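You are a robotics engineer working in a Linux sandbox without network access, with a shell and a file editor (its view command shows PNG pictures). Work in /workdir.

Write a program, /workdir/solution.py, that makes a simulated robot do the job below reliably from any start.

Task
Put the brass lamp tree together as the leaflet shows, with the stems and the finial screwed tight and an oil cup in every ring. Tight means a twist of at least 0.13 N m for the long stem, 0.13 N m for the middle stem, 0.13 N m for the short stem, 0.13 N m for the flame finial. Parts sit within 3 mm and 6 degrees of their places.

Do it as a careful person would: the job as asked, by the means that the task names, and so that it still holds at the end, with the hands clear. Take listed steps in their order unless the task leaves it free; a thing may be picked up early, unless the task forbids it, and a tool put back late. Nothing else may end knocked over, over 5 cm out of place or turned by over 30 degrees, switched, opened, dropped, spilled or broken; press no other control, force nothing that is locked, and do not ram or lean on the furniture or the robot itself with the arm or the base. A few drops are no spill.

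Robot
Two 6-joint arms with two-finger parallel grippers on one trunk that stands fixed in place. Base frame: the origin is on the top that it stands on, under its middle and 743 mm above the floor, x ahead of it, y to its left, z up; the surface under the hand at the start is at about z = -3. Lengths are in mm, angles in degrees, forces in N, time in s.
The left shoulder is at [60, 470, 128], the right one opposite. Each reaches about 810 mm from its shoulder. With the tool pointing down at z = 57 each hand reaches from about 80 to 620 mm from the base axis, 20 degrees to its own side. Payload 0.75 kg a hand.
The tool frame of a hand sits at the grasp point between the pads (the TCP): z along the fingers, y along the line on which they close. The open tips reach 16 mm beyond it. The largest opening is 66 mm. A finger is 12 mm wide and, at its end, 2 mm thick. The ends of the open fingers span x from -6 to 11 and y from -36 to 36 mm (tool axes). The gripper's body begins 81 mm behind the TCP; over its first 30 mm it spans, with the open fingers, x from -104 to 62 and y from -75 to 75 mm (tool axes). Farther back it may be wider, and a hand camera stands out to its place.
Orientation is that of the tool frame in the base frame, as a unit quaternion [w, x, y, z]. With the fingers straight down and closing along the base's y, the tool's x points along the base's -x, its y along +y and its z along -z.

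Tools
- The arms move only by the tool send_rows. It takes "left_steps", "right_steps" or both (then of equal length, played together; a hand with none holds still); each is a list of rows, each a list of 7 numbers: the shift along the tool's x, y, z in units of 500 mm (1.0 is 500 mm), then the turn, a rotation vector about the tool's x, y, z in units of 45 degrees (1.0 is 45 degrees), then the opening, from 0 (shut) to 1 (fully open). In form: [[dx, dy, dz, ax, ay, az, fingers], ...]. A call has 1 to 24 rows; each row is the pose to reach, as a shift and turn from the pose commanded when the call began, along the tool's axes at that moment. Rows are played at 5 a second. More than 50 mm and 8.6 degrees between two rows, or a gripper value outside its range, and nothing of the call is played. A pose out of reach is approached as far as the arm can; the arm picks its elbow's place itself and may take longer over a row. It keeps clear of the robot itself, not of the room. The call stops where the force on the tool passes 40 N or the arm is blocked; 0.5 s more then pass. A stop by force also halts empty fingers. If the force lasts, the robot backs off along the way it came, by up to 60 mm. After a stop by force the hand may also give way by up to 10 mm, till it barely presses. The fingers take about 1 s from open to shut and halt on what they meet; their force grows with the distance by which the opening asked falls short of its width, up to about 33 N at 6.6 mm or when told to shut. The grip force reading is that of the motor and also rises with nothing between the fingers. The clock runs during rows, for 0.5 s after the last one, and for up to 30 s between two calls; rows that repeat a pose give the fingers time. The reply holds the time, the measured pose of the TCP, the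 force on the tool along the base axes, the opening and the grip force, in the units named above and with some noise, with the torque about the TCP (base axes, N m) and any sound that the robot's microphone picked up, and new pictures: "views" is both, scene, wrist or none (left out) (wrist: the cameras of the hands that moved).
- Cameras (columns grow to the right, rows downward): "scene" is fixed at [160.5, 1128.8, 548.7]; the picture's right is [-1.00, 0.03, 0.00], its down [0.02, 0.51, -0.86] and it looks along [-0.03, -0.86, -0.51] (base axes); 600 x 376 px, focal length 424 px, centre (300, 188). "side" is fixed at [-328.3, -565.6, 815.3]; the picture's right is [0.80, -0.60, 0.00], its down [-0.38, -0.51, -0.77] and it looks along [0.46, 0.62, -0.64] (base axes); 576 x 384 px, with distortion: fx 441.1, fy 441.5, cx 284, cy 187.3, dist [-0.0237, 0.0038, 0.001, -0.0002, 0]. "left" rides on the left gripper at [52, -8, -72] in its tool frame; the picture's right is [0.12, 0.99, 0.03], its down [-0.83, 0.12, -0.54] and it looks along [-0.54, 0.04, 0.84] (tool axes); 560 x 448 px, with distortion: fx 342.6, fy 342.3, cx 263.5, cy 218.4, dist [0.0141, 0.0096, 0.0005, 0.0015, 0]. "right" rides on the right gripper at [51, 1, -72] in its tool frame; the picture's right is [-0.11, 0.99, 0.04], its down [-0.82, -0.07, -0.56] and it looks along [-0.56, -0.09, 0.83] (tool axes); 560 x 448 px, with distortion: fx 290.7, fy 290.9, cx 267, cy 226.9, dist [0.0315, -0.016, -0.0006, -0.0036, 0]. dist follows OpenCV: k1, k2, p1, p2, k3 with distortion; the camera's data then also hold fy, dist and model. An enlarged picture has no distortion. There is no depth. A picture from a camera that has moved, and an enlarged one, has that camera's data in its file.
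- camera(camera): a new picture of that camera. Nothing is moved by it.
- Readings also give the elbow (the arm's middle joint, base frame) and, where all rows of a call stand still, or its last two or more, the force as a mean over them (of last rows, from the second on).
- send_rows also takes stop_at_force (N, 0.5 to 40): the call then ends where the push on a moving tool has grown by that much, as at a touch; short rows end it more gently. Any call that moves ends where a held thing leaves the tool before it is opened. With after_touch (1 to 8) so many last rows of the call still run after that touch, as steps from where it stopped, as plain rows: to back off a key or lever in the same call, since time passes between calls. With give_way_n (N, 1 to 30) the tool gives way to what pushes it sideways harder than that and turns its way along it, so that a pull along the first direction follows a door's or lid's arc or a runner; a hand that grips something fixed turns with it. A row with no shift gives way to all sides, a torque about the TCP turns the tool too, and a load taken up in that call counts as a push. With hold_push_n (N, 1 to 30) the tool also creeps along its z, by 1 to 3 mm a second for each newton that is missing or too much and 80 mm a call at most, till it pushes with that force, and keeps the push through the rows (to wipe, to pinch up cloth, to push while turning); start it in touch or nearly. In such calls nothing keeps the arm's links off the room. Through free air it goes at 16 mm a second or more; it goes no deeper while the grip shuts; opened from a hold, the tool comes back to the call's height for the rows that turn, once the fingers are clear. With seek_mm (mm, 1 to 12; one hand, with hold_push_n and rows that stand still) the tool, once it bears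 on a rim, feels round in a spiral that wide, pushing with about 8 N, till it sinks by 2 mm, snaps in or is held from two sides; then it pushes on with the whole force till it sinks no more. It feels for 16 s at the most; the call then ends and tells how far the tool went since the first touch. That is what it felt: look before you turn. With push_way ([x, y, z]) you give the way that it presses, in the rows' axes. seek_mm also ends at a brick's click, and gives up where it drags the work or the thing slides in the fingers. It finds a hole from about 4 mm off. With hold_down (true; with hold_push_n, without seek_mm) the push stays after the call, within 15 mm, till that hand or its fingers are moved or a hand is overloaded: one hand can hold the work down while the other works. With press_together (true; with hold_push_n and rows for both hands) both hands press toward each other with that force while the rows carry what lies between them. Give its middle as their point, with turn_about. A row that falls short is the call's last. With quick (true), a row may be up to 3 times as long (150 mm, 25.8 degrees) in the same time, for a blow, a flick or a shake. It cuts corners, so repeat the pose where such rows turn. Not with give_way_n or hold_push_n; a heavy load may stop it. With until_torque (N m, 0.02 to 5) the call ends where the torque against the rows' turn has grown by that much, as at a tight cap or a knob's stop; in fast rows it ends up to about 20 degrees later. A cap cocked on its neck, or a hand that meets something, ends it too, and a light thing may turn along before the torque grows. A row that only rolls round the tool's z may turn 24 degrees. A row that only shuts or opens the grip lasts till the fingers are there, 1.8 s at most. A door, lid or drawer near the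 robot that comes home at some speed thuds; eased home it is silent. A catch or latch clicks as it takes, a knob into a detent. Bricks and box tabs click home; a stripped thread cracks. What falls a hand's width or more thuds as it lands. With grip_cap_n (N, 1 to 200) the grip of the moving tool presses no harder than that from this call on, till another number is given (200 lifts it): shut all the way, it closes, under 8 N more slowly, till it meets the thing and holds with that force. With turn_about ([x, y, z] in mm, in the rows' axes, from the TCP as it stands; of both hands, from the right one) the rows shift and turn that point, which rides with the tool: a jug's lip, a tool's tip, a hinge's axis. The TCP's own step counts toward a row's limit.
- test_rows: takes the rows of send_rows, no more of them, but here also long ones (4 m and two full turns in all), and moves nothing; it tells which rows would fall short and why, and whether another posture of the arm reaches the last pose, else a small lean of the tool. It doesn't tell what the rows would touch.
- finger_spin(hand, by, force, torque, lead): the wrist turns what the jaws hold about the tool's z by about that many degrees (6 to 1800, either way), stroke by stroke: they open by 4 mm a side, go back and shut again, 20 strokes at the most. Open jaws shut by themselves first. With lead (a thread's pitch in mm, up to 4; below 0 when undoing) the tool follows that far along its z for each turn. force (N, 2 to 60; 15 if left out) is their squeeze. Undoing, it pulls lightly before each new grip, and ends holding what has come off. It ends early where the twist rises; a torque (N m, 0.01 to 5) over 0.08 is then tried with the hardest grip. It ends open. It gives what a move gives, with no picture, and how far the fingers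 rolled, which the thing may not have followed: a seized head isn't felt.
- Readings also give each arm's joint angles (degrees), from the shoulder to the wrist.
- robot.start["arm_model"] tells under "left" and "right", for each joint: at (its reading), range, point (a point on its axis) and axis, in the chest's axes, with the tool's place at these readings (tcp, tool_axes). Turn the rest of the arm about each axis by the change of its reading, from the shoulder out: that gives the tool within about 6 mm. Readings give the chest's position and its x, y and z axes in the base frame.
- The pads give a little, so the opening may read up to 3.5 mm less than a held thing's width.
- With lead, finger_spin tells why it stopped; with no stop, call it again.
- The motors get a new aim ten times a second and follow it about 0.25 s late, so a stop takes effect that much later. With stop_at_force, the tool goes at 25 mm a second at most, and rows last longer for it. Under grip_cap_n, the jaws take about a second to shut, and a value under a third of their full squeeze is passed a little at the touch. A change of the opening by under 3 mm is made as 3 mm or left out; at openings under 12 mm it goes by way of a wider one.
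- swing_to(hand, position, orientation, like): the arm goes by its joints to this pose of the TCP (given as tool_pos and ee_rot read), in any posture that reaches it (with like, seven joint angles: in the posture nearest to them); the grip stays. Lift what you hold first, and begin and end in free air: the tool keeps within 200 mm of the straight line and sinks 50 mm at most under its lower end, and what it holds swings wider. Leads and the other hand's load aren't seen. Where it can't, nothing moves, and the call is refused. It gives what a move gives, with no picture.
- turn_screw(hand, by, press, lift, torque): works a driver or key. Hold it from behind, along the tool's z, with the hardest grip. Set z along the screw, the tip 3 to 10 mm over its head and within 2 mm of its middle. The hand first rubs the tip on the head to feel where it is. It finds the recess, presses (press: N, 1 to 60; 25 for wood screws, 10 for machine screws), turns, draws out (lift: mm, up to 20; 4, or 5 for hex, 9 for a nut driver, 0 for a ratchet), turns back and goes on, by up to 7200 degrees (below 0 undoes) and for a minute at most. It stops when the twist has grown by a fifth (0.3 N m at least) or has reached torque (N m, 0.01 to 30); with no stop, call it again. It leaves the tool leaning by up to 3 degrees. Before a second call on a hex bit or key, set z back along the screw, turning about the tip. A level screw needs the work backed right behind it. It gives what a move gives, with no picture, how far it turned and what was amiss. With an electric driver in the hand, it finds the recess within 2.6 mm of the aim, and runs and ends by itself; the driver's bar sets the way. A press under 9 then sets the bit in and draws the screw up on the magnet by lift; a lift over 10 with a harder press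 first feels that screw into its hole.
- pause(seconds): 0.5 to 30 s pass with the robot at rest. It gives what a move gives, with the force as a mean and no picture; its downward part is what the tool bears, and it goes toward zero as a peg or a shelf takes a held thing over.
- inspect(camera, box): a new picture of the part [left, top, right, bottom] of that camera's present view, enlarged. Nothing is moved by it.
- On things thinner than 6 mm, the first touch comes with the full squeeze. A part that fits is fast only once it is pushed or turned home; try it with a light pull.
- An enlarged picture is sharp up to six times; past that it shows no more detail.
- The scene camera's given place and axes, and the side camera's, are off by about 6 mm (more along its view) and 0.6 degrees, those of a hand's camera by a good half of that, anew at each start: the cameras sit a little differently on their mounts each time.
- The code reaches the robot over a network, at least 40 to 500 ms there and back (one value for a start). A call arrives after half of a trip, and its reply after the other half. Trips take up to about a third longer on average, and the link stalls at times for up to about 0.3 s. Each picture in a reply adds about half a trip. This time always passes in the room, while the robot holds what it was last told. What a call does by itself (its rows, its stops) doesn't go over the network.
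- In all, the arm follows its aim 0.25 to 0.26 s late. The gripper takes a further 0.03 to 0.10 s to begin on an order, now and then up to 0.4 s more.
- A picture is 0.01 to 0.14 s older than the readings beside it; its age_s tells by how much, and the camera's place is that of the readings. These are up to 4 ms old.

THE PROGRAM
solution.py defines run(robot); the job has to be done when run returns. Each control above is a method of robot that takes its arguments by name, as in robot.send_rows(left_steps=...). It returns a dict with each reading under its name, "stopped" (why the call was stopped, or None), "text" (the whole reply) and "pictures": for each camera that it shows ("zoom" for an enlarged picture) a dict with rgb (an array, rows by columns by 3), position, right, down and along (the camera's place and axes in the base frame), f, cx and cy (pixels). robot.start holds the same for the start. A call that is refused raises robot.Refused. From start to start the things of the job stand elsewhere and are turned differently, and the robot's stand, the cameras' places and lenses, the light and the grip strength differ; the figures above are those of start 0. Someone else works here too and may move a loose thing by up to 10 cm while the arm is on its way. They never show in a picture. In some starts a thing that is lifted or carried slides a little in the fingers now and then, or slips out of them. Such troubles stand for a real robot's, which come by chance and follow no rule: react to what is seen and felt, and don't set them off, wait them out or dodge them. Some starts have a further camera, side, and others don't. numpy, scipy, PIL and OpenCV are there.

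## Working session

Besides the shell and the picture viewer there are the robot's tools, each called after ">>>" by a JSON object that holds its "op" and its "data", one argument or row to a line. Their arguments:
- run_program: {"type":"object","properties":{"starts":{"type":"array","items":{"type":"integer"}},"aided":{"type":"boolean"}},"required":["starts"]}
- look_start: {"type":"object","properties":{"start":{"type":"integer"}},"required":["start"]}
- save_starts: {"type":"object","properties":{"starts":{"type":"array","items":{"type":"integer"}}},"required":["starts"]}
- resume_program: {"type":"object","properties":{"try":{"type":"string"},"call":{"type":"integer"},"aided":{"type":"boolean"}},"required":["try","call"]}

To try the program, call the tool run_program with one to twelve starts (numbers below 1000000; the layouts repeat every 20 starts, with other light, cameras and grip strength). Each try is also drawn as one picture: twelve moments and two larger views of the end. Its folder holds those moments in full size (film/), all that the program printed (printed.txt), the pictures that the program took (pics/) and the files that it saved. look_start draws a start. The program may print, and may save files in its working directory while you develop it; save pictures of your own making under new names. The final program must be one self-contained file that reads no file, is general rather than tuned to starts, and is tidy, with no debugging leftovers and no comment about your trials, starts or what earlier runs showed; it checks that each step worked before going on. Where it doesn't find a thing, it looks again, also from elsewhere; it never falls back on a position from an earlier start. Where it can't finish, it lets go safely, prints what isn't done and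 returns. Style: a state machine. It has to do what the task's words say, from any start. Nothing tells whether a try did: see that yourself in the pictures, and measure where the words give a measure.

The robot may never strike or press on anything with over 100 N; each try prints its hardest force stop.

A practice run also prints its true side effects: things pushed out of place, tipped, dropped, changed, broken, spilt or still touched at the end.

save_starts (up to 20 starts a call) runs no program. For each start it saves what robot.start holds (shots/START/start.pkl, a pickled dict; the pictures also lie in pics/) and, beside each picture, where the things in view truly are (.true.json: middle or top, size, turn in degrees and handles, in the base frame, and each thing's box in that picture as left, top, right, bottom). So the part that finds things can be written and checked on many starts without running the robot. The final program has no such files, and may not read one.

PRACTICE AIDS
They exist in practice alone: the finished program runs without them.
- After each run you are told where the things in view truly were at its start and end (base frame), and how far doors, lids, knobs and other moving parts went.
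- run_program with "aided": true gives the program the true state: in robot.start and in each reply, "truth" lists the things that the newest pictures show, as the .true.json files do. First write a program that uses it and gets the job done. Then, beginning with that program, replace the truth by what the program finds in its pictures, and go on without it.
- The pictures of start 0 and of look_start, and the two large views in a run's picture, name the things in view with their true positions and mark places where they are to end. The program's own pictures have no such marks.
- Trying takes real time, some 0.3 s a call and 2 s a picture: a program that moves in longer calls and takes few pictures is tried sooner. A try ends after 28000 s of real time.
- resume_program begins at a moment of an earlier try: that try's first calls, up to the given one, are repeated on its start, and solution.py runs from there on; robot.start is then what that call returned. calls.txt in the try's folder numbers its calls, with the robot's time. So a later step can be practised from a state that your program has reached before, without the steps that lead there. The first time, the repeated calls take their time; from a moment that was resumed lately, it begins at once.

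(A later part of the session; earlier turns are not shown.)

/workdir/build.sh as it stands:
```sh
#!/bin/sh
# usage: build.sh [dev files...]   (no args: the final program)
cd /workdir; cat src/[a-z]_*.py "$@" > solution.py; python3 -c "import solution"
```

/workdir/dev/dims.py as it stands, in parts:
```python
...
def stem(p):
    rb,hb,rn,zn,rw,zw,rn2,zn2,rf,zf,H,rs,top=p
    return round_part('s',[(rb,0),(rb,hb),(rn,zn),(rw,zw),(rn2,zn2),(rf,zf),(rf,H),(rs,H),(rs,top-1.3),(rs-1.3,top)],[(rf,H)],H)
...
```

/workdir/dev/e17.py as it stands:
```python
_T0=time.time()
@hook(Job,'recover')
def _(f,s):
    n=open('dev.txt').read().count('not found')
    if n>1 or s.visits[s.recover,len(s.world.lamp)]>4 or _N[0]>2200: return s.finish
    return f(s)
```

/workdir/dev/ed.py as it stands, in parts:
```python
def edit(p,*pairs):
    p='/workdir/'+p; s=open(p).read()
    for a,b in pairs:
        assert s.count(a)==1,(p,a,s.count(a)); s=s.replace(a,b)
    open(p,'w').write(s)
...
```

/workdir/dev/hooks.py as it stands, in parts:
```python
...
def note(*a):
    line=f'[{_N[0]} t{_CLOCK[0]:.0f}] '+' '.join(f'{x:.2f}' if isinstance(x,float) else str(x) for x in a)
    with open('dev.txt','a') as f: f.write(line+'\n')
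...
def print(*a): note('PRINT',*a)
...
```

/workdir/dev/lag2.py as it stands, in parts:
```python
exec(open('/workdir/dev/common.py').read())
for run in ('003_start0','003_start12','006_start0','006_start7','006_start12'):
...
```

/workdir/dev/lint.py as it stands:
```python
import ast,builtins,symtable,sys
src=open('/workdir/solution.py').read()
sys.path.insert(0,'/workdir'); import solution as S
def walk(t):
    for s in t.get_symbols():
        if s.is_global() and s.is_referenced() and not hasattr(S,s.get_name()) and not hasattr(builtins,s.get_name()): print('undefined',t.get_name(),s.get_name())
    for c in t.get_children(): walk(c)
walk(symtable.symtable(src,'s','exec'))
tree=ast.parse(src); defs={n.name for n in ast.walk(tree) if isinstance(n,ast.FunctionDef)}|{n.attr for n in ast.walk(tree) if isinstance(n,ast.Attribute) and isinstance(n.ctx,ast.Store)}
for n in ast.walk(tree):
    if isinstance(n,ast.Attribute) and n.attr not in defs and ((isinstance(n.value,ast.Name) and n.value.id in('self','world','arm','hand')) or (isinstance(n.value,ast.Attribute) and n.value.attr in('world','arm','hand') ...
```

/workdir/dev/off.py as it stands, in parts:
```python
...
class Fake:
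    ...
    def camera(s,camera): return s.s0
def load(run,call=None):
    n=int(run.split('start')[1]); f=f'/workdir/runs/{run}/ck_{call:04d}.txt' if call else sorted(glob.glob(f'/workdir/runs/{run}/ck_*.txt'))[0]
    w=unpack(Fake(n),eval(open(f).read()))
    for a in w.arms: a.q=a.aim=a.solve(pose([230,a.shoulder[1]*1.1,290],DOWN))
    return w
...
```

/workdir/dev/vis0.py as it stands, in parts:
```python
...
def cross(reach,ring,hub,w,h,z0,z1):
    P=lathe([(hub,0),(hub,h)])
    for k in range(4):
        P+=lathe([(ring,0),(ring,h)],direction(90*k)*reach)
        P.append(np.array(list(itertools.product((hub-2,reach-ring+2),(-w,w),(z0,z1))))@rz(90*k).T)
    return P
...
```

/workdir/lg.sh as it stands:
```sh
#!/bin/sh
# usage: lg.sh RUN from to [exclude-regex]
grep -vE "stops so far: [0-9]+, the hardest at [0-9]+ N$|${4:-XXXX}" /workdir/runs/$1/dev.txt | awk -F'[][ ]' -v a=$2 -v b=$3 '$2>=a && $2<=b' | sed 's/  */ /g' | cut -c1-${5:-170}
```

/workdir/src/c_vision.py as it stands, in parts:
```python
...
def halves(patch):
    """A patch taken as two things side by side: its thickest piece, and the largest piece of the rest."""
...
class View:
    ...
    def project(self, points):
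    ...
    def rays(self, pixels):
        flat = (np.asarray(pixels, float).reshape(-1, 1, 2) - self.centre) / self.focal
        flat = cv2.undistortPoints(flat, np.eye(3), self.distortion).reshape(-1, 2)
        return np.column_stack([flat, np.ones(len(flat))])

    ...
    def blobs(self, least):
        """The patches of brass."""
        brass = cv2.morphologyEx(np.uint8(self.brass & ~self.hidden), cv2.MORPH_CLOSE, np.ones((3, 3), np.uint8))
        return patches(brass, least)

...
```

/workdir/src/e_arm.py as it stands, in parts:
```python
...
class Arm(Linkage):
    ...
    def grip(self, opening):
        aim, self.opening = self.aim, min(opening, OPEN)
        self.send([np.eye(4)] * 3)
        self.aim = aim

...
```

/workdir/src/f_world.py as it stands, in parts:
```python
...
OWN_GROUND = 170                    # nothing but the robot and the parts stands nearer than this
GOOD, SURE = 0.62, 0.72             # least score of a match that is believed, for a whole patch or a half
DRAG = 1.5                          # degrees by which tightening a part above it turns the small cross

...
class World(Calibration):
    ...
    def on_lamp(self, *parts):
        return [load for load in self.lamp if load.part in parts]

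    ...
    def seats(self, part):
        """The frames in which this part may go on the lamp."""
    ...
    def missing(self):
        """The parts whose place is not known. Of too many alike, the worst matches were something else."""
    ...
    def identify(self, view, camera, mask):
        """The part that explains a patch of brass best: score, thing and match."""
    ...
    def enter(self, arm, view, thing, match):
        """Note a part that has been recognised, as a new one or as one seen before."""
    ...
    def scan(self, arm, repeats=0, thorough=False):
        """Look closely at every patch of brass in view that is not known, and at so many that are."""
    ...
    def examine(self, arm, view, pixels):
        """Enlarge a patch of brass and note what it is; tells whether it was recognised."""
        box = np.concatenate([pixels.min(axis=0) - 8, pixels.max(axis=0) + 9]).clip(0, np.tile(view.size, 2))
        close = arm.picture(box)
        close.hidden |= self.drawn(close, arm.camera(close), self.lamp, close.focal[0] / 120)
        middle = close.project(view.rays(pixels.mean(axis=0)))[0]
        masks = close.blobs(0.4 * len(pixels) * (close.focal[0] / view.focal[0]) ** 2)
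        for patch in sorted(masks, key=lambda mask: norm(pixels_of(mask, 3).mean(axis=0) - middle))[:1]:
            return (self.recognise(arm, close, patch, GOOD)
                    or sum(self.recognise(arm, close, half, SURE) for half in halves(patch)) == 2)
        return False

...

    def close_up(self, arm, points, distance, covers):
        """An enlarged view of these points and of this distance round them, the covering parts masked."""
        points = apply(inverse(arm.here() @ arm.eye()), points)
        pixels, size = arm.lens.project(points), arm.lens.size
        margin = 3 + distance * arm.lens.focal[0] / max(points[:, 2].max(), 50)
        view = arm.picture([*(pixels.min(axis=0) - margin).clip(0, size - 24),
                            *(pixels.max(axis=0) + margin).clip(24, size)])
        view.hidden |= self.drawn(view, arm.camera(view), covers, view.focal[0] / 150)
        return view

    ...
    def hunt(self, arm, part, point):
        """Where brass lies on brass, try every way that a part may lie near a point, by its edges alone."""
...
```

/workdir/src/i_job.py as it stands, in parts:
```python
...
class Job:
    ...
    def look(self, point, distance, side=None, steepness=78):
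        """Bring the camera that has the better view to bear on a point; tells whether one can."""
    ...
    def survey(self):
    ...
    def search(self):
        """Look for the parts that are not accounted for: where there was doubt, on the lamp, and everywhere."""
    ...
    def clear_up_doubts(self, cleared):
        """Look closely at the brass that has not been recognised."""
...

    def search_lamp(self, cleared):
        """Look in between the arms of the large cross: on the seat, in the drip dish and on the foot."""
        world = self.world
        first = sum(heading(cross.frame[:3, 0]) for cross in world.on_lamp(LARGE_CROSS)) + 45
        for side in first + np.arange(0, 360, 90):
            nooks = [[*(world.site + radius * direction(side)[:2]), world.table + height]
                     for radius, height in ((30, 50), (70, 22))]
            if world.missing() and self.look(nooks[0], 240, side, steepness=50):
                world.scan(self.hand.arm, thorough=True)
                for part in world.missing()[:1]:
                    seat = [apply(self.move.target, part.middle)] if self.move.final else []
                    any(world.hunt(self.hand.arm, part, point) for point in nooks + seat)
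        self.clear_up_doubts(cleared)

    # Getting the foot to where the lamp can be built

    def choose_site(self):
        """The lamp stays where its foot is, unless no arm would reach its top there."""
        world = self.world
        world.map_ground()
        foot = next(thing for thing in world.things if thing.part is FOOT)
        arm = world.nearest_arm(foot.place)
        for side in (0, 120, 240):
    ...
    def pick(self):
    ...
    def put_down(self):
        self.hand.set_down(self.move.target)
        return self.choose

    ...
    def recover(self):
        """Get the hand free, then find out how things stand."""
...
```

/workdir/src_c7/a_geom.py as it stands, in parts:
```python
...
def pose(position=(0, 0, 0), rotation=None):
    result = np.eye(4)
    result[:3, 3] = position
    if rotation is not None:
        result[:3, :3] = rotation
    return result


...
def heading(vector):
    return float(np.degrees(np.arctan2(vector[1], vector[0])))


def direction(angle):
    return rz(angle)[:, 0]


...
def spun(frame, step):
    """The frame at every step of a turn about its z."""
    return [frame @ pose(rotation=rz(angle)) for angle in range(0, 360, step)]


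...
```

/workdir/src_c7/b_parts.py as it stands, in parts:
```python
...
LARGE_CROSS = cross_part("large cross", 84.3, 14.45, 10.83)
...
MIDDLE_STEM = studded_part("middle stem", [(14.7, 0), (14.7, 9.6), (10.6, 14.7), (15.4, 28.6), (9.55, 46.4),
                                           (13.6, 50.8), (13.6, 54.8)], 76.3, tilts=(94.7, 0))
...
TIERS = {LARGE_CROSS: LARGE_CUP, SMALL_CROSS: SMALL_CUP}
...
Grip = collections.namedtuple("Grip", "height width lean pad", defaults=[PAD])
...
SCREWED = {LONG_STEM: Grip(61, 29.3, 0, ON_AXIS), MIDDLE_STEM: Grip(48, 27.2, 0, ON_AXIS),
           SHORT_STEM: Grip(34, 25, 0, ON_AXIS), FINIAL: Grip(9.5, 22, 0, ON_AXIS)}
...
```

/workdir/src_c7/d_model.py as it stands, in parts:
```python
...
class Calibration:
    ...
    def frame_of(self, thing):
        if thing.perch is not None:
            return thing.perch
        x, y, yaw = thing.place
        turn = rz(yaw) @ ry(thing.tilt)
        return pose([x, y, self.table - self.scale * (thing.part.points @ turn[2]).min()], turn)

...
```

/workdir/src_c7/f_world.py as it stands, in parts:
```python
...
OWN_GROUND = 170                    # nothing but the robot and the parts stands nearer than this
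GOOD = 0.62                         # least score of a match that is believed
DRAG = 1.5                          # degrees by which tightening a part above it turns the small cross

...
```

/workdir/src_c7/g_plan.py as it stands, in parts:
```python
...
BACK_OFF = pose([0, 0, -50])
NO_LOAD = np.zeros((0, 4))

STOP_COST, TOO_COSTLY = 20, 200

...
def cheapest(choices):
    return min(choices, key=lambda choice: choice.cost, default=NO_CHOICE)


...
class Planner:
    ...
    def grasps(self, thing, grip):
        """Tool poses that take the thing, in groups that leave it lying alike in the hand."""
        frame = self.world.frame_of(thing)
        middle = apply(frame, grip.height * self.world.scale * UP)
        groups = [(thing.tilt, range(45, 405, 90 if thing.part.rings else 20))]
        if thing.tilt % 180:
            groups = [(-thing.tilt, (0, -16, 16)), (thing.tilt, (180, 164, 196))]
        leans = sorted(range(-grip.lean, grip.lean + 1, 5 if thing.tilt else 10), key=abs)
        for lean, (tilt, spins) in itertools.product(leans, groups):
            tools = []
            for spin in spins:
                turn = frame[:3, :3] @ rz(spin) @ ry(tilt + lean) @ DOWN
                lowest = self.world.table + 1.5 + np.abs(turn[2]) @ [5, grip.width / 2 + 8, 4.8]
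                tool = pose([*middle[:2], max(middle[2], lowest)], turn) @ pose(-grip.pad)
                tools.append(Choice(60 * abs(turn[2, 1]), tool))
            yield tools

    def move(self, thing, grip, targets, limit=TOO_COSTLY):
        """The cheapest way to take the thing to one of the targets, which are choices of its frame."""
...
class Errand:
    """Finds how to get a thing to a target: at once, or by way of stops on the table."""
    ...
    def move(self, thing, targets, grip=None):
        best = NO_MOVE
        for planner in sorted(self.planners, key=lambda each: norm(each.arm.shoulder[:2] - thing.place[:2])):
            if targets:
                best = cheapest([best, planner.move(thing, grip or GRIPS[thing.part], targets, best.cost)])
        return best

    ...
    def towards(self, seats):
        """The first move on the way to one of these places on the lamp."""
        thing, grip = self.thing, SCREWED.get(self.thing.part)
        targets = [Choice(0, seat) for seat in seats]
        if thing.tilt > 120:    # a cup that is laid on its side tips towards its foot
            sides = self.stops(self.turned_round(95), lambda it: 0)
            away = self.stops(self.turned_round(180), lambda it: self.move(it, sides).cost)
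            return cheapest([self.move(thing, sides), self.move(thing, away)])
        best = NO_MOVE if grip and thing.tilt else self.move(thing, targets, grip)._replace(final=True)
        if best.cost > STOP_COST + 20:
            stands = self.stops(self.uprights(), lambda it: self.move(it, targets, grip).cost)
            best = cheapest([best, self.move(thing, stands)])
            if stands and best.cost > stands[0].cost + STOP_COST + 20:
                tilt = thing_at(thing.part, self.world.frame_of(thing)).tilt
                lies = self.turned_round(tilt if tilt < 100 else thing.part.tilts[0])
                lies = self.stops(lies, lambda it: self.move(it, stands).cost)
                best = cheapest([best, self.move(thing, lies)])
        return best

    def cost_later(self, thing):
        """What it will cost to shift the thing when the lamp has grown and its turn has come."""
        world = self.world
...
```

View /tmp/a.png

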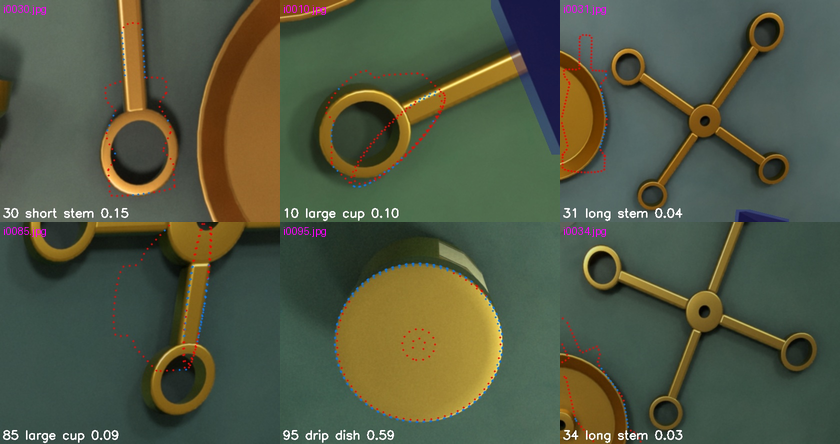

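```bash
cd /workdir && cat > /tmp/p2.py <<'E'
import sys; sys.path.insert(0,'/workdir/dev')
from ed import *
s=open('src/f_world.py').read()
a=s.index('        middle = close.project(view.rays(pixels.mean(axis=0)))[0]'); b=s.index('    def close_up(')
s=s[:a]+'''        columns, rows = np.rint(close.project(view.rays(pixels))).clip(0, close.size - 1).astype(int).T
        found = [self.recognise(arm, close, patch) or sum(self.recognise(arm, close, half, False)
                                                          for half in halves(patch)) == 2
                 for patch in close.blobs(500) if patch[rows, columns].mean() > 0.15]
        return bool(found) and all(found)

    def recognise(self, arm, view, patch, whole=True):
        """Half a patch has to match better, and as something more telling than the disc of an upright stem."""
        score, thing, match = self.identify(view, arm.camera(view), patch)
        if score < GOOD or not whole and (score < GOOD + 0.1 or thing.part in SCREWED and not thing.tilt):
            return False
        thing.score = score
        self.enter(arm, view, thing, match)
        return True

'''+s[b:]
s=s.replace('''GOOD, SURE = 0.62, 0.72             # least score of a match that is believed, for a whole patch or a half
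''','''GOOD = 0.62                         # least score of a match that is believed
''')
open('src/f_world.py','w').write(s)
edit('src/g_plan.py',('''            groups = [(-thing.tilt, (0, -16, 16)), (thing.tilt, (180, 164, 196))]
''','''            groups = [(-thing.tilt, SIDE_LEANS), (thing.tilt, 180 + SIDE_LEANS)]
'''),('''NO_LOAD = np.zeros((0, 4))
''','''NO_LOAD = np.zeros((0, 4))
SIDE_LEANS = np.array([0, -16, 16, -28, 28])    # of the tool, about the axis of a part that lies on its side
'''),('''                best = cheapest([best, self.move(thing, lies)])
        return best
''','''                best = cheapest([best, self.move(thing, lies)])
                if grip and best.cost > 5 * STOP_COST:      # its belly is out of reach: take it by its base
                    best = cheapest([best, self.move(thing, lies, Grip(5, 2 * thing.part.points[0, 0], 40))])
        return best
'''))
E
python3 /tmp/p2.py && ./build.sh dev/hooks.py dev/e17.py && cd dev && cat > nb4.py <<'E'
from off import *
import time
os.chdir('/tmp')
for run,c in (('031_start134',944),('029_start114',None)):
    w=load(run,c); t=[t for t in w.things if t.part is MIDDLE_STEM][0]; a=w.arms[1]
    if not w.lamp: continue
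    E=Errand(w,t); M=Errand.move
    def mv(s,th,tg,grip=None):
        m=M(s,th,tg,grip)
        if th is t and m.arm:
            tool=w.frame_of(t)@m.grasp; print(round(m.cost),m.grip[:2],tool[:3,2].round(2),tool[:3,0].round(2),m.target[:3,3].round(),round(tg[0].cost))
        return m
    Errand.move=mv; t0=time.time(); E.towards(w.seats(MIDDLE_STEM)); print(time.time()-t0); Errand.move=M
E
python3 nb4.py
```

```text
115 (28.6, 31) [ 0.6 -0.1 -0.8] [ 0.8 -0.2  0.6] [ 280. -280.   18.] 62
79 (5, np.float64(29.4)) [ 0.4 -0.1 -0.9] [ 0.9 -0.2  0.4] [ 280. -280.   18.] 62
7.999997854232788
127 (28.6, 31) [ 0.2 -0.5 -0.8] [ 1.  -0.   0.3] [ 200. -200.   18.] 63
81 (5, np.float64(29.4)) [ 0.5 -0.1 -0.9] [ 0.8 -0.2  0.5] [ 200. -200.   18.] 63
7.496328115463257
```

```bash
cd /workdir && cat > /tmp/p3.py <<'E'
s=open('src/i_job.py').read()
a=s.index('    def search_lamp('); b=s.index('    # Getting the foot to where')
s=s[:a]+'''    def search_lamp(self, cleared):
        """Look in between the arms of the large cross: in the drip dish, on the foot and on the crosses."""
        world = self.world
        first = sum(heading(cross.frame[:3, 0]) for cross in world.on_lamp(LARGE_CROSS)) + 45
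        storeys = [[(30, world.table + 60), (70, world.table + 22)]]
        storeys += [[(40, cross.frame[2, 3] + 25)] for cross in world.on_lamp(*TIERS)]
        for storey, side in itertools.product(storeys[::-1], first + np.arange(0, 360, 90)):
            nooks = [[*(world.site + radius * direction(side)[:2]), height] for radius, height in storey]
            if world.missing() and self.look(nooks[0], 240, side, steepness=50):
                world.scan(self.hand.arm, thorough=storey is storeys[0])
                any(world.hunt(self.hand.arm, part, point) for part in world.missing()[:1] for point in nooks)
        self.clear_up_doubts(cleared)

'''+s[b:]
open('src/i_job.py','w').write(s)
E
python3 /tmp/p3.py && ./build.sh dev/hooks.py dev/e17.py && python3 dev/lint.py 2>&1 | tail -5
```

```text
undefined top self
undefined top load
```

>>> {"op": "run_program", "data": {
  "starts": [142,143,145,147,148,149,150,153,154,156,157,158]
}}

```text
start 142: the program ran to its end; ended at 848 s after 550 calls; force stops 0; side effects: none; picture: runs/033_start142/film.png
truly, at the start (base frame, mm): lamp foot middle [270.0, -15.0, 29.0], turned -80.0 degrees; drip dish middle [254.0, 157.0, -1.0], turned -53.0 degrees; lamp collar middle [436.0, -84.0, -1.0], turned -74.0 degrees; large lamp cross middle [270.0, 276.0, -4.0], turned -44.0 degrees; large oil cup middle [218.0, -459.0, 4.0], turned 73.0 degrees; large oil cup middle [382.0, -195.0, 4.0], turned -178.0 degrees; large oil cup middle [437.0, -414.0, 4.0], turned 18.0 degrees; large oil cup middle [385.0, 34.0, 4.0], turned 50.0 degrees; small lamp cross middle [262.0, -172.0, -4.0], turned -28.0 degrees; small oil cup middle [473.0, -495.0, 4.0], turned -64.0 degrees; small oil cup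 middle [293.0, -474.0, 4.0], turned -124.0 degrees; small oil cup middle [227.0, 470.0, 4.0], turned 110.0 degrees; small oil cup middle [296.0, 437.0, 4.0], turned -120.0 degrees; crown dish middle [157.0, -321.0, -4.0], turned -17.0 degrees; long stem middle [256.0, -402.0, 7.0], turned -19.0 degrees; middle stem middle [427.0, -257.0, 6.0], turned 16.0 degrees
truly, at the end (base frame, mm): lamp foot middle [270.0, -15.0, 29.0], turned -80.0 degrees; drip dish middle [254.0, 157.0, -1.0], turned -53.0 degrees; lamp collar middle [436.0, -84.0, -1.0], turned -74.0 degrees; large lamp cross middle [270.0, 276.0, -4.0], turned -44.0 degrees; large oil cup middle [218.0, -459.0, 4.0], turned 73.0 degrees; large oil cup middle [382.0, -195.0, 4.0], turned -178.0 degrees; large oil cup middle [437.0, -414.0, 4.0], turned 18.0 degrees; large oil cup middle [385.0, 34.0, 4.0], turned 50.0 degrees; small lamp cross middle [262.0, -172.0, -4.0], turned -28.0 degrees; small oil cup middle [473.0, -495.0, 4.0], turned -64.0 degrees; small oil cup middle [293.0, -474.0, 4.0], turned -124.0 degrees; small oil cup middle [227.0, 470.0, 4.0], turned 110.0 degrees; small oil cup middle [296.0, 437.0, 4.0], turned -120.0 degrees; crown dish middle [157.0, -321.0, -4.0], turned -17.0 degrees; long stem middle [256.0, -402.0, 7.0], turned -19.0 degrees; middle stem middle [427.0, -257.0, 6.0], turned 16.0 degrees

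start 143: the program ran to its end; ended at 905 s after 594 calls; force stops 0; side effects: none; picture: runs/033_start143/film.png
truly, at the start (base frame, mm): lamp foot middle [299.0, -88.0, 33.0], turned -94.0 degrees; drip dish middle [291.0, 57.0, 6.0], turned -104.0 degrees; lamp collar middle [307.0, -347.0, 6.0], turned -50.0 degrees; large lamp cross middle [331.0, 244.0, 4.0], turned -53.0 degrees; large oil cup middle [183.0, 80.0, 11.0], turned 16.0 degrees; large oil cup middle [434.0, -139.0, 11.0], turned -152.0 degrees; large oil cup middle [383.0, 85.0, 11.0], turned -72.0 degrees; large oil cup middle [299.0, -249.0, 11.0], turned -77.0 degrees; small lamp cross middle [102.0, -174.0, 4.0], turned 151.0 degrees; small oil cup middle [297.0, -416.0, 11.0], turned -71.0 degrees; small oil cup middle [201.0, -299.0, 11.0], turned -131.0 degrees; small oil cup middle [432.0, -240.0, 11.0], turned 128.0 degrees; small oil cup middle [370.0, -404.0, 11.0], turned -140.0 degrees; crown dish middle [515.0, -457.0, 4.0], turned 115.0 degrees; long stem middle [386.0, -323.0, 13.0], turned 109.0 degrees; middle stem middle [404.0, -23.0, 12.0], turned -59.0 degrees
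truly, at the end (base frame, mm): lamp foot middle [299.0, -88.0, 33.0], turned -94.0 degrees; drip dish middle [291.0, 57.0, 6.0], turned -104.0 degrees; lamp collar middle [307.0, -347.0, 6.0], turned -50.0 degrees; large lamp cross middle [331.0, 244.0, 4.0], turned -53.0 degrees; large oil cup middle [183.0, 80.0, 11.0], turned 16.0 degrees; large oil cup middle [434.0, -139.0, 11.0], turned -152.0 degrees; large oil cup middle [383.0, 85.0, 11.0], turned -72.0 degrees; large oil cup middle [299.0, -249.0, 11.0], turned -77.0 degrees; small lamp cross middle [102.0, -174.0, 4.0], turned 151.0 degrees; small oil cup middle [297.0, -416.0, 11.0], turned -71.0 degrees; small oil cup middle [201.0, -299.0, 11.0], turned -131.0 degrees; small oil cup middle [432.0, -240.0, 11.0], turned 128.0 degrees; small oil cup middle [370.0, -404.0, 11.0], turned -140.0 degrees; crown dish middle [515.0, -457.0, 4.0], turned 115.0 degrees; long stem middle [386.0, -323.0, 13.0], turned 109.0 degrees; middle stem middle [404.0, -23.0, 12.0], turned -59.0 degrees

start 145: the program ran to its end; ended at 1154 s after 780 calls; force stops 0; side effects: none; picture: runs/033_start145/film.png
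truly, at the start (base frame, mm): lamp foot middle [272.0, 103.0, 37.0], turned -103.0 degrees; drip dish middle [252.0, 267.0, 6.0], turned -171.0 degrees; lamp collar middle [365.0, 54.0, 6.0], turned -11.0 degrees; large lamp cross middle [296.0, 447.0, 4.0], turned -12.0 degrees; large oil cup middle [310.0, -243.0, 12.0], turned -4.0 degrees; large oil cup middle [391.0, 652.0, 12.0], turned 80.0 degrees; large oil cup middle [106.0, -307.0, 12.0], turned -3.0 degrees; large oil cup middle [414.0, 214.0, 12.0], turned -10.0 degrees; small lamp cross middle [163.0, -77.0, 4.0], turned -96.0 degrees; small oil cup middle [304.0, -46.0, 12.0], turned 73.0 degrees; small oil cup middle [372.0, -201.0, 12.0], turned 103.0 degrees; small oil cup middle [-36.0, -79.0, 12.0], turned -48.0 degrees; small oil cup middle [105.0, -181.0, 12.0], turned -34.0 degrees; crown dish middle [167.0, -361.0, 4.0], turned -177.0 degrees; long stem middle [387.0, -114.0, 15.0], turned -25.0 degrees; middle stem middle [79.0, 68.0, 13.0], turned -116.0 degrees
truly, at the end (base frame, mm): lamp foot middle [272.0, 103.0, 37.0], turned -103.0 degrees; drip dish middle [252.0, 267.0, 6.0], turned -171.0 degrees; lamp collar middle [365.0, 54.0, 6.0], turned -11.0 degrees; large lamp cross middle [296.0, 447.0, 4.0], turned -12.0 degrees; large oil cup middle [310.0, -243.0, 12.0], turned -4.0 degrees; large oil cup middle [391.0, 652.0, 12.0], turned 80.0 degrees; large oil cup middle [106.0, -307.0, 12.0], turned -3.0 degrees; large oil cup middle [414.0, 214.0, 12.0], turned -10.0 degrees; small lamp cross middle [163.0, -77.0, 4.0], turned -96.0 degrees; small oil cup middle [304.0, -46.0, 12.0], turned 73.0 degrees; small oil cup middle [372.0, -201.0, 12.0], turned 103.0 degrees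; small oil cup middle [-36.0, -79.0, 12.0], turned -48.0 degrees; small oil cup middle [105.0, -181.0, 12.0], turned -34.0 degrees; crown dish middle [167.0, -361.0, 4.0], turned -177.0 degrees; long stem middle [387.0, -114.0, 15.0], turned -25.0 degrees; short stem middle [206.0, 657.0, 12.0], turned 100.0 degrees

start 147: the program ran to its end; ended at 877 s after 584 calls; force stops 0; side effects: none; picture: runs/033_start147/film.png
truly, at the start (base frame, mm): lamp foot middle [271.0, 127.0, 34.0], turned -101.0 degrees; drip dish middle [259.0, 296.0, 4.0], turned -128.0 degrees; lamp collar middle [176.0, -192.0, 4.0], turned -150.0 degrees; large lamp cross middle [459.0, 408.0, 2.0], turned -99.0 degrees; large oil cup middle [392.0, -341.0, 10.0], turned -60.0 degrees; large oil cup middle [446.0, 630.0, 10.0], turned -9.0 degrees; large oil cup middle [102.0, -143.0, 10.0], turned 164.0 degrees; large oil cup middle [305.0, -164.0, 10.0], turned 28.0 degrees; small lamp cross middle [228.0, -5.0, 2.0], turned -69.0 degrees; small oil cup middle [423.0, 265.0, 10.0], turned -165.0 degrees; small oil cup middle [20.0, -95.0, 10.0], turned 62.0 degrees; small oil cup middle [219.0, 668.0, 10.0], turned 131.0 degrees; small oil cup middle [34.0, -291.0, 10.0], turned 19.0 degrees; crown dish middle [298.0, -286.0, 2.0], turned -83.0 degrees; long stem middle [359.0, 49.0, 13.0], turned -111.0 degrees; middle stem middle [351.0, -70.0, 12.0], turned 6.0 degrees
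truly, at the end (base frame, mm): lamp foot middle [271.0, 127.0, 34.0], turned -101.0 degrees; drip dish middle [259.0, 296.0, 4.0], turned -128.0 degrees; lamp collar middle [176.0, -192.0, 4.0], turned -150.0 degrees; large lamp cross middle [459.0, 408.0, 2.0], turned -99.0 degrees; large oil cup middle [392.0, -341.0, 10.0], turned -60.0 degrees; large oil cup middle [446.0, 630.0, 10.0], turned -9.0 degrees; large oil cup middle [102.0, -143.0, 10.0], turned 164.0 degrees; large oil cup middle [305.0, -164.0, 10.0], turned 28.0 degrees; small lamp cross middle [228.0, -5.0, 2.0], turned -69.0 degrees; small oil cup middle [423.0, 265.0, 10.0], turned -165.0 degrees; small oil cup middle [20.0, -95.0, 10.0], turned 62.0 degrees; small oil cup middle [219.0, 668.0, 10.0], turned 131.0 degrees; small oil cup middle [34.0, -291.0, 10.0], turned 19.0 degrees; crown dish middle [298.0, -286.0, 2.0], turned -83.0 degrees; long stem middle [359.0, 49.0, 13.0], turned -111.0 degrees; middle stem middle [351.0, -70.0, 12.0], turned 6.0 degrees

start 148: the simulator could not run this start; take another

start 149: the program ran to its end; ended at 1400 s after 813 calls; force stops 0; side effects: none; picture: runs/033_start149/film.png
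truly, at the start (base frame, mm): lamp foot middle [309.0, -175.0, 36.0], turned -103.0 degrees; drip dish middle [113.0, -295.0, 6.0], turned -100.0 degrees; lamp collar middle [303.0, -539.0, 6.0], turned -26.0 degrees; large lamp cross middle [270.0, 149.0, 4.0], turned -49.0 degrees; large oil cup middle [548.0, -449.0, 11.0], turned -104.0 degrees; large oil cup middle [497.0, -374.0, 11.0], turned -130.0 degrees; large oil cup middle [449.0, -139.0, 11.0], turned 74.0 degrees; large oil cup middle [203.0, -617.0, 11.0], turned -20.0 degrees; small lamp cross middle [411.0, -7.0, 4.0], turned 138.0 degrees; small oil cup middle [307.0, -345.0, 11.0], turned 61.0 degrees; small oil cup middle [340.0, -289.0, 11.0], turned -28.0 degrees; small oil cup middle [324.0, -632.0, 11.0], turned 69.0 degrees; small oil cup middle [171.0, -127.0, 11.0], turned 127.0 degrees; crown dish middle [407.0, -416.0, 4.0], turned 99.0 degrees; long stem middle [498.0, -211.0, 14.0], turned 74.0 degrees; middle stem middle [407.0, -615.0, 13.0], turned -129.0 degrees
truly, at the end (base frame, mm): lamp foot middle [309.0, -175.0, 36.0], turned -103.0 degrees; drip dish middle [113.0, -295.0, 6.0], turned -100.0 degrees; lamp collar middle [303.0, -539.0, 6.0], turned -26.0 degrees; large lamp cross middle [270.0, 149.0, 4.0], turned -49.0 degrees; large oil cup middle [548.0, -449.0, 11.0], turned -104.0 degrees; large oil cup middle [497.0, -374.0, 11.0], turned -130.0 degrees; large oil cup middle [449.0, -139.0, 11.0], turned 74.0 degrees; large oil cup middle [203.0, -617.0, 11.0], turned -20.0 degrees; small lamp cross middle [411.0, -7.0, 4.0], turned 138.0 degrees; small oil cup middle [307.0, -345.0, 11.0], turned 61.0 degrees; small oil cup middle [340.0, -289.0, 11.0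], turned -28.0 degrees; small oil cup middle [324.0, -632.0, 11.0], turned 69.0 degrees; small oil cup middle [171.0, -127.0, 11.0], turned 127.0 degrees; crown dish middle [407.0, -416.0, 4.0], turned 99.0 degrees; long stem middle [498.0, -211.0, 14.0], turned 74.0 degrees; middle stem middle [407.0, -615.0, 13.0], turned -129.0 degrees

start 150: the simulator could not run this start; take another

start 153: the program ran to its end; ended at 1131 s after 842 calls; force stops 0; side effects: none; picture: runs/033_start153/film.png
truly, at the start (base frame, mm): lamp foot middle [268.0, 128.0, 33.0], turned -122.0 degrees; drip dish middle [284.0, 309.0, 2.0], turned -104.0 degrees; lamp collar middle [159.0, -128.0, 2.0], turned 37.0 degrees; large lamp cross middle [270.0, 488.0, 0.0], turned 173.0 degrees; large oil cup middle [511.0, 373.0, 8.0], turned 12.0 degrees; large oil cup middle [433.0, 603.0, 8.0], turned -161.0 degrees; large oil cup middle [291.0, -312.0, 8.0], turned -87.0 degrees; large oil cup middle [436.0, 116.0, 8.0], turned 86.0 degrees; small lamp cross middle [209.0, 3.0, 0.0], turned -55.0 degrees; small oil cup middle [15.0, -115.0, 8.0], turned -112.0 degrees; small oil cup middle [351.0, -133.0, 8.0], turned -20.0 degrees; small oil cup middle [100.0, 226.0, 8.0], turned -113.0 degrees; small oil cup middle [488.0, 177.0, 8.0], turned 130.0 degrees; crown dish middle [56.0, -263.0, 0.0], turned -154.0 degrees; long stem middle [370.0, -263.0, 11.0], turned 77.0 degrees; middle stem middle [290.0, -240.0, 10.0], turned -142.0 degrees
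truly, at the end (base frame, mm): lamp foot middle [268.0, 128.0, 33.0], turned -122.0 degrees; drip dish middle [284.0, 309.0, 2.0], turned -104.0 degrees; lamp collar middle [159.0, -128.0, 2.0], turned 37.0 degrees; large lamp cross middle [270.0, 488.0, 0.0], turned 173.0 degrees; large oil cup middle [511.0, 373.0, 8.0], turned 12.0 degrees; large oil cup middle [433.0, 603.0, 8.0], turned -161.0 degrees; large oil cup middle [291.0, -312.0, 8.0], turned -87.0 degrees; large oil cup middle [436.0, 116.0, 8.0], turned 86.0 degrees; small lamp cross middle [209.0, 3.0, 0.0], turned -55.0 degrees; small oil cup middle [15.0, -115.0, 8.0], turned -112.0 degrees; small oil cup middle [351.0, -133.0, 8.0], turned -20.0 degrees; small oil cup middle [100.0, 226.0, 8.0], turned -113.0 degrees; small oil cup middle [488.0, 177.0, 8.0], turned 130.0 degrees; crown dish middle [56.0, -263.0, 0.0], turned -154.0 degrees; long stem middle [370.0, -263.0, 11.0], turned 77.0 degrees; middle stem middle [290.0, -240.0, 10.0], turned -142.0 degrees

start 154: the program ran to its end; ended at 1333 s after 775 calls; force stops 0; side effects: none; picture: runs/033_start154/film.png
truly, at the start (base frame, mm): lamp foot middle [285.0, 136.0, 37.0], turned -87.0 degrees; drip dish middle [279.0, 291.0, 7.0], turned -83.0 degrees; lamp collar middle [323.0, -30.0, 7.0], turned -131.0 degrees; large lamp cross middle [266.0, 435.0, 5.0], turned -51.0 degrees; large oil cup middle [313.0, -367.0, 13.0], turned -105.0 degrees; large oil cup middle [440.0, -170.0, 13.0], turned -31.0 degrees; large oil cup middle [358.0, -306.0, 13.0], turned -101.0 degrees; large oil cup middle [442.0, 260.0, 13.0], turned 68.0 degrees; small lamp cross middle [181.0, -77.0, 5.0], turned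 65.0 degrees; small oil cup middle [203.0, 652.0, 13.0], turned 41.0 degrees; small oil cup middle [81.0, -236.0, 13.0], turned 26.0 degrees; small oil cup middle [427.0, 72.0, 13.0], turned 170.0 degrees; small oil cup middle [405.0, -273.0, 13.0], turned 115.0 degrees; crown dish middle [422.0, -59.0, 5.0], turned -169.0 degrees; long stem middle [321.0, -192.0, 16.0], turned -143.0 degrees; middle stem middle [30.0, -341.0, 15.0], turned -13.0 degrees
truly, at the end (base frame, mm): lamp foot middle [285.0, 136.0, 37.0], turned -87.0 degrees; drip dish middle [279.0, 291.0, 7.0], turned -83.0 degrees; lamp collar middle [323.0, -30.0, 7.0], turned -131.0 degrees; large lamp cross middle [266.0, 435.0, 5.0], turned -51.0 degrees; large oil cup middle [313.0, -367.0, 13.0], turned -105.0 degrees; large oil cup middle [440.0, -170.0, 13.0], turned -31.0 degrees; large oil cup middle [358.0, -306.0, 13.0], turned -101.0 degrees; large oil cup middle [442.0, 260.0, 13.0], turned 68.0 degrees; small lamp cross middle [181.0, -77.0, 5.0], turned 65.0 degrees; small oil cup middle [203.0, 652.0, 13.0], turned 41.0 degrees; small oil cup middle [81.0, -236.0, 13.0], turned 26.0 degrees; small oil cup middle [427.0, 72.0, 13.0], turned 170.0 degrees; small oil cup middle [405.0, -273.0, 13.0], turned 115.0 degrees; crown dish middle [422.0, -59.0, 5.0], turned -169.0 degrees; long stem middle [321.0, -192.0, 16.0], turned -143.0 degrees; middle stem middle [30.0, -341.0, 15.0], turned -13.0 degrees

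start 156: the simulator could not run this start; take another

start 157: the simulator could not run this start; take another

start 158: the simulator could not run this start; take another
```

```bash
cd /workdir; grep -h -E "PRINT|CRASH" runs/033_start14[23]/dev.txt | cut -c1-260 | head; grep -E "identify" runs/033_start143/dev.txt | head -12 | cut -c1-100; grep -n "def enter" -A3 src/f_world.py; grep -n "    def " src/f_world.py | sed -n 26,45p
```

```text
[355 t405] PRINT Trouble: not found: long stem, large cup, large cup, large cup, middle stem, small cup, small cup, short stem, crown dish, finial
[549 t843] PRINT Trouble: not found: large cup, large cup, large cup, middle stem, small cup, small cup, short stem, finial
[550 t848] PRINT Not done: 1 x foot not on, 1 x drip dish not on, 1 x collar not on, 1 x long stem not on, 1 x large cross not on, 4 x large cup not on, 1 x middle stem not on, 1 x small cross not on, 4 x small cup not on, 1 x short stem not on, 1 x crown dish
[382 t459] PRINT Trouble: not found: collar, long stem, large cup, large cup, middle stem, small cross, small cup, small cup, small cup, small cup, short stem, crown dish, finial
[593 t900] PRINT Trouble: not found: collar, long stem, large cup, large cup, middle stem, small cross, small cup, small cup, small cup, short stem, crown dish, finial
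[594 t905] PRINT Not done: 1 x foot not on, 1 x drip dish not on, 1 x collar not on, 1 x long stem not on, 1 x large cross not on, 4 x large cup not on, 1 x middle stem not on, 1 x small cross not on, 4 x small cup not on, 1 x short stem not on, 1 x crown dish
[15 t17] identify large cross 0 [323.8 242.5  37.3] 0.77 0.92
[33 t32] identify large cross 0 [338.9 253.9  36.4] 0.89 0.95
[39 t38] identify large cross 0 [359.8 243.9  41.7] 0.75 0.84
[65 t64] identify foot 0 [307.3 -96.   -6.8] 0.96 0.97
[126 t122] identify small cup 57.91 [292.8  29.4 258.5] 0.47 0.55
[154 t143] identify large cup 0 [384.1  89.9 -53.9] 0.90 0.93
[158 t155] identify drip dish 0 [292.9  61.5 -49.2] 0.94 0.95
[246 t248] identify large cup 0 [ 436.  -136.4  -47.4] 0.99 1.00
[273 t288] identify foot 0 [308.8 -98.7  17.4] 0.88 0.89
[305 t336] identify short stem 96.80 [ 109.8 -172.9  234.7] 0.11 0.30
[305 t336] identify short stem 0 [ 106.9 -172.4  -21. ] 0.61 0.93
[305 t336] identify finial 0 [  85.5 -201.5   61.8] 0.58 0.86
248:    def enter(self, arm, view, thing, match):
249-        """Note a part that has been recognised, as a new one or as one seen before."""
250-        for known in self.things:
251-            if known.part is thing.part and norm((known.place - thing.place)[:2]) < 30:
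196:    def missing(self):
206:    def map_ground(self):
211:    def carve(self, view, camera):
221:    def guesses(self, view, camera, mask, part, tilt):
238:    def identify(self, view, camera, mask):
248:    def enter(self, arm, view, thing, match):
264:    def scan(self, arm, repeats=0, thorough=False):
293:    def examine(self, arm, view, pixels):
304:    def recognise(self, arm, view, patch, whole=True):
313:    def close_up(self, arm, points, distance, covers):
323:    def match(self, arm, part, frame, distance, covers=(), focus=None):
329:    def hunt(self, arm, part, point):
350:    def fused(self, arm, view, part, expected, match, spread):
```

```bash
cd /workdir && python3 - <<'E'
import sys; sys.path.insert(0,'/workdir/dev')
from ed import *
edit('src/f_world.py',('close.project(view.rays(pixels))','close.project(100 * view.rays(pixels))'))
E
cat > dev/e20.py <<'E'
def main(robot):
    j=Job(robot); w=j.world; j.survey(); j.search(); j.choose_site()
    note('THINGS',[(t.part.name,round(t.score,2)) for t in w.things])
    for k in range(2):
        t=[t for t in w.things if t.part is MIDDLE_STEM][0]
        j.move=Errand(w,t).towards(spun(pose([*w.site,140]),20)); j.pick(); j.put_down()
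E
./build.sh dev/hooks.py dev/e20.py
```

```text
(no output)
```

>>> {"op": "run_program", "data": {
  "starts": [122,134]
}}

```text
start 122: the program ran to its end; ended at 204 s after 140 calls; force stops 0; side effects: none; picture: runs/034_start122/film.png
truly, at the start (base frame, mm): lamp foot middle [270.0, -15.0, 29.0], turned -80.0 degrees; drip dish middle [254.0, 157.0, -1.0], turned -53.0 degrees; lamp collar middle [436.0, -84.0, -1.0], turned -74.0 degrees; large lamp cross middle [270.0, 276.0, -4.0], turned -44.0 degrees; large oil cup middle [218.0, -459.0, 4.0], turned 73.0 degrees; large oil cup middle [382.0, -195.0, 4.0], turned -178.0 degrees; large oil cup middle [437.0, -414.0, 4.0], turned 18.0 degrees; large oil cup middle [385.0, 34.0, 4.0], turned 50.0 degrees; small lamp cross middle [262.0, -172.0, -4.0], turned -28.0 degrees; small oil cup middle [473.0, -495.0, 4.0], turned -64.0 degrees; small oil cup middle [293.0, -474.0, 4.0], turned -124.0 degrees; small oil cup middle [227.0, 470.0, 4.0], turned 110.0 degrees; small oil cup middle [296.0, 437.0, 4.0], turned -120.0 degrees; crown dish middle [157.0, -321.0, -4.0], turned -17.0 degrees; long stem middle [256.0, -402.0, 7.0], turned -19.0 degrees; middle stem middle [427.0, -257.0, 6.0], turned 16.0 degrees
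truly, at the end (base frame, mm): lamp foot middle [270.0, -15.0, 29.0], turned -80.0 degrees; drip dish middle [254.0, 157.0, -1.0], turned -53.0 degrees; lamp collar middle [436.0, -84.0, -1.0], turned -74.0 degrees; large lamp cross middle [270.0, 276.0, -4.0], turned -44.0 degrees; large oil cup middle [218.0, -459.0, 4.0], turned 73.0 degrees; large oil cup middle [382.0, -195.0, 4.0], turned -178.0 degrees; large oil cup middle [437.0, -414.0, 4.0], turned 18.0 degrees; large oil cup middle [385.0, 34.0, 4.0], turned 50.0 degrees; small lamp cross middle [262.0, -172.0, -4.0], turned -28.0 degrees; small oil cup middle [473.0, -495.0, 4.0], turned -64.0 degrees; small oil cup middle [293.0, -474.0, 4.0], turned -124.0 degrees; small oil cup middle [227.0, 470.0, 4.0], turned 110.0 degrees; small oil cup middle [296.0, 437.0, 4.0], turned -120.0 degrees; crown dish middle [157.0, -321.0, -4.0], turned -17.0 degrees; long stem middle [256.0, -402.0, 7.0], turned -19.0 degrees; middle stem middle [499.0, -315.0, 29.0], turned 126.0 degrees

start 134: the program ran to its end; ended at 190 s after 111 calls; force stops 0; side effects: none; picture: runs/034_start134/film.png
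truly, at the start (base frame, mm): lamp foot middle [285.0, 136.0, 37.0], turned -87.0 degrees; drip dish middle [279.0, 291.0, 7.0], turned -83.0 degrees; lamp collar middle [323.0, -30.0, 7.0], turned -131.0 degrees; large lamp cross middle [266.0, 435.0, 5.0], turned -51.0 degrees; large oil cup middle [313.0, -367.0, 13.0], turned -105.0 degrees; large oil cup middle [440.0, -170.0, 13.0], turned -31.0 degrees; large oil cup middle [358.0, -306.0, 13.0], turned -101.0 degrees; large oil cup middle [442.0, 260.0, 13.0], turned 68.0 degrees; small lamp cross middle [181.0, -77.0, 5.0], turned 65.0 degrees; small oil cup middle [203.0, 652.0, 13.0], turned 41.0 degrees; small oil cup middle [81.0, -236.0, 13.0], turned 26.0 degrees; small oil cup middle [427.0, 72.0, 13.0], turned 170.0 degrees; small oil cup middle [405.0, -273.0, 13.0], turned 115.0 degrees; crown dish middle [422.0, -59.0, 5.0], turned -169.0 degrees; long stem middle [321.0, -192.0, 16.0], turned -143.0 degrees; middle stem middle [30.0, -341.0, 15.0], turned -13.0 degrees
truly, at the end (base frame, mm): lamp foot middle [285.0, 136.0, 37.0], turned -87.0 degrees; drip dish middle [279.0, 291.0, 7.0], turned -83.0 degrees; lamp collar middle [323.0, -30.0, 7.0], turned -131.0 degrees; large lamp cross middle [266.0, 435.0, 5.0], turned -51.0 degrees; large oil cup middle [313.0, -367.0, 13.0], turned -105.0 degrees; large oil cup middle [440.0, -170.0, 13.0], turned -31.0 degrees; large oil cup middle [358.0, -306.0, 13.0], turned -101.0 degrees; large oil cup middle [442.0, 260.0, 13.0], turned 68.0 degrees; small lamp cross middle [181.0, -77.0, 5.0], turned 65.0 degrees; small oil cup middle [203.0, 652.0, 13.0], turned 41.0 degrees; small oil cup middle [81.0, -236.0, 13.0], turned 26.0 degrees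; small oil cup middle [427.0, 72.0, 13.0], turned 170.0 degrees; small oil cup middle [405.0, -273.0, 13.0], turned 115.0 degrees; crown dish middle [422.0, -59.0, 5.0], turned -169.0 degrees; long stem middle [321.0, -192.0, 16.0], turned -143.0 degrees; middle stem middle [108.0, -347.0, 14.0], turned -83.0 degrees
```

```bash
cd /workdir && grep -h -E "THINGS|END|SITE" runs/034_start1*/dev.txt | sed 's/np.float64//g' | cut -c1-520; ./lg.sh 034_start134 100 120 'identify|THINGS' 200
```

```text
[107 t136] SITE [204.9 -49.5] table -5.37 scale 98.08 [-0.1  0.1 -0.5 -1.  -2.1 -1.1] [-2.3 -0.2 -0.3  3.7  0.9 -3.6]
[107 t136] THINGS [('foot', (1.33)), ('large cross', (1.33)), ('drip dish', (1.32)), ('large cup', (1.22)), ('small cup', (1.18)), ('large cup', (1.18)), ('small cup', (1.13)), ('small cross', (1.1)), ('long stem', (1.02)), ('small cup', (1.02)), ('large cup', (0.99)), ('small cup', (0.98)), ('short stem', (0.98)), ('large cup', (0.97)), ('collar', (0.93)), ('crown dish', (0.86)), ('finial', (0.84)), ('middle stem', (0.77))]
[140 t204] END real 200.17 cpu 37.98
[107 t170] SITE [279.3 135.8] table 0.81 scale 96.40 [-0.3 -0.5  0.5  0.4  0.8 -0.6] [ 0.4  0.2 -0.2 -1.2  2.   3.3]
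[107 t170] THINGS [('drip dish', (1.64)), ('large cross', (1.33)), ('large cup', (1.19)), ('large cup', (1.16)), ('collar', (1.14)), ('large cup', (1.08)), ('small cup', (1.0)), ('long stem', (0.99)), ('crown dish', (0.99)), ('small cup', (0.96)), ('small cross', (0.95)), ('small cup', (0.93)), ('large cup', (0.93)), ('finial', (0.92)), ('short stem', (0.9)), ('middle stem', (0.84)), ('small cup', (0.78))]
[111 t190] END real 173.78 cpu 31.45
[100 t152] move r 1 [ 230. -517. 290.] err [-1.7 0.4 -1.9] dq [ 0.08 -0.29 0.56 -0.08 -0.06 -0.05] F [-3.9, 2.6, -5.8] w 66.00
[102 t160] move l 1 [270.7 130.2 180.5] err [ 0.7 -0.1 -0.9] dq [-0.06 0.01 0.17 0.29 -0.3 -0.15] F [-4.3, 7.8, -1.3] w 66.00
[103 t160] match left foot 1.00 at [278.6 136. 1.2] off [ 0.2 -0.2 -0.4 -0.3 0.2 0. ]
[104 t165] move l 1 [287.7 132. 180.4] err [-1.9 0.5 -0.1] dq [-0.17 -0.11 0.2 -0. 0.18 0.06] F [-7.8, 9.3, -3.8] w 66.00
[105 t165] match left foot 0.97 at [278.8 135.9 1. ] off [ 0.5 -0.4 -0.4 -0.1 0.3 0. ]
[106 t170] move l 1 [278. 145.6 180.4] err [ 1.7 -0.3 0.6] dq [ 0.24 0.07 -0.19 -0.15 -0.08 0.11] F [6.6, -9.7, 3.3] w 66.00
[107 t170] match left foot 0.99 at [279.1 135.8 0.8] off [ 0.1 0.4 -0.6 -0.1 0.1 0. ]
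[107 t170] CHECKPOINT site
[107 t170] SITE [279.3 135.8] table 0.81 scale 96.40 [-0.3 -0.5 0.5 0.4 0.8 -0.6] [ 0.4 0.2 -0.2 -1.2 2. 3.3]
[108 t182] move l 1 [230. 517. 290.] err [ 0.4 -1.2 1.1] dq [-0.45 0.04 -0.24 0.03 0.15 -0.34] F [5.3, -0.5, 5.6] w 66.00
[108 t182] PICK right middle stem 94.70 [ -11.7 -333. -12.8] cost 75.66 leans 25 25 to [ 200. -200. 18.2] 
[110 t190] move r 1 [ -35.3 -327.6 71.6] err [ 2.3 -0.2 0.1] dq [-0.12 -0.37 0.37 -0.33 -0.04 -0.29] F [0.0, 1.7, 3.1] w 66.00
[111 t190] match right middle stem 0.09 at [ -11.7 -333. 18.2] off [ -0.8 -11.3 -2.5 -0.5 -0.9 -3.1]
[111 t190] CRASH g(f,*a,**k))
[111 t190] END real 173.78 cpu 31.45
```

```bash
cd /workdir && cat > dev/e20.py <<'E'
def main(robot):
    j=Job(robot); w=j.world; j.survey(); j.search(); j.choose_site()
    for k in range(4):
        t=[t for t in w.things if t.part is MIDDLE_STEM][0]
        if not t.tilt: break
        try: j.move=Errand(w,t).towards(spun(pose([*w.site,140]),20)); j.pick(); j.put_down()
        except Trouble as e: print('Trouble',e); j.recover(); j.search()
E
./build.sh dev/hooks.py dev/e20.py
```

```text
(no output)
```

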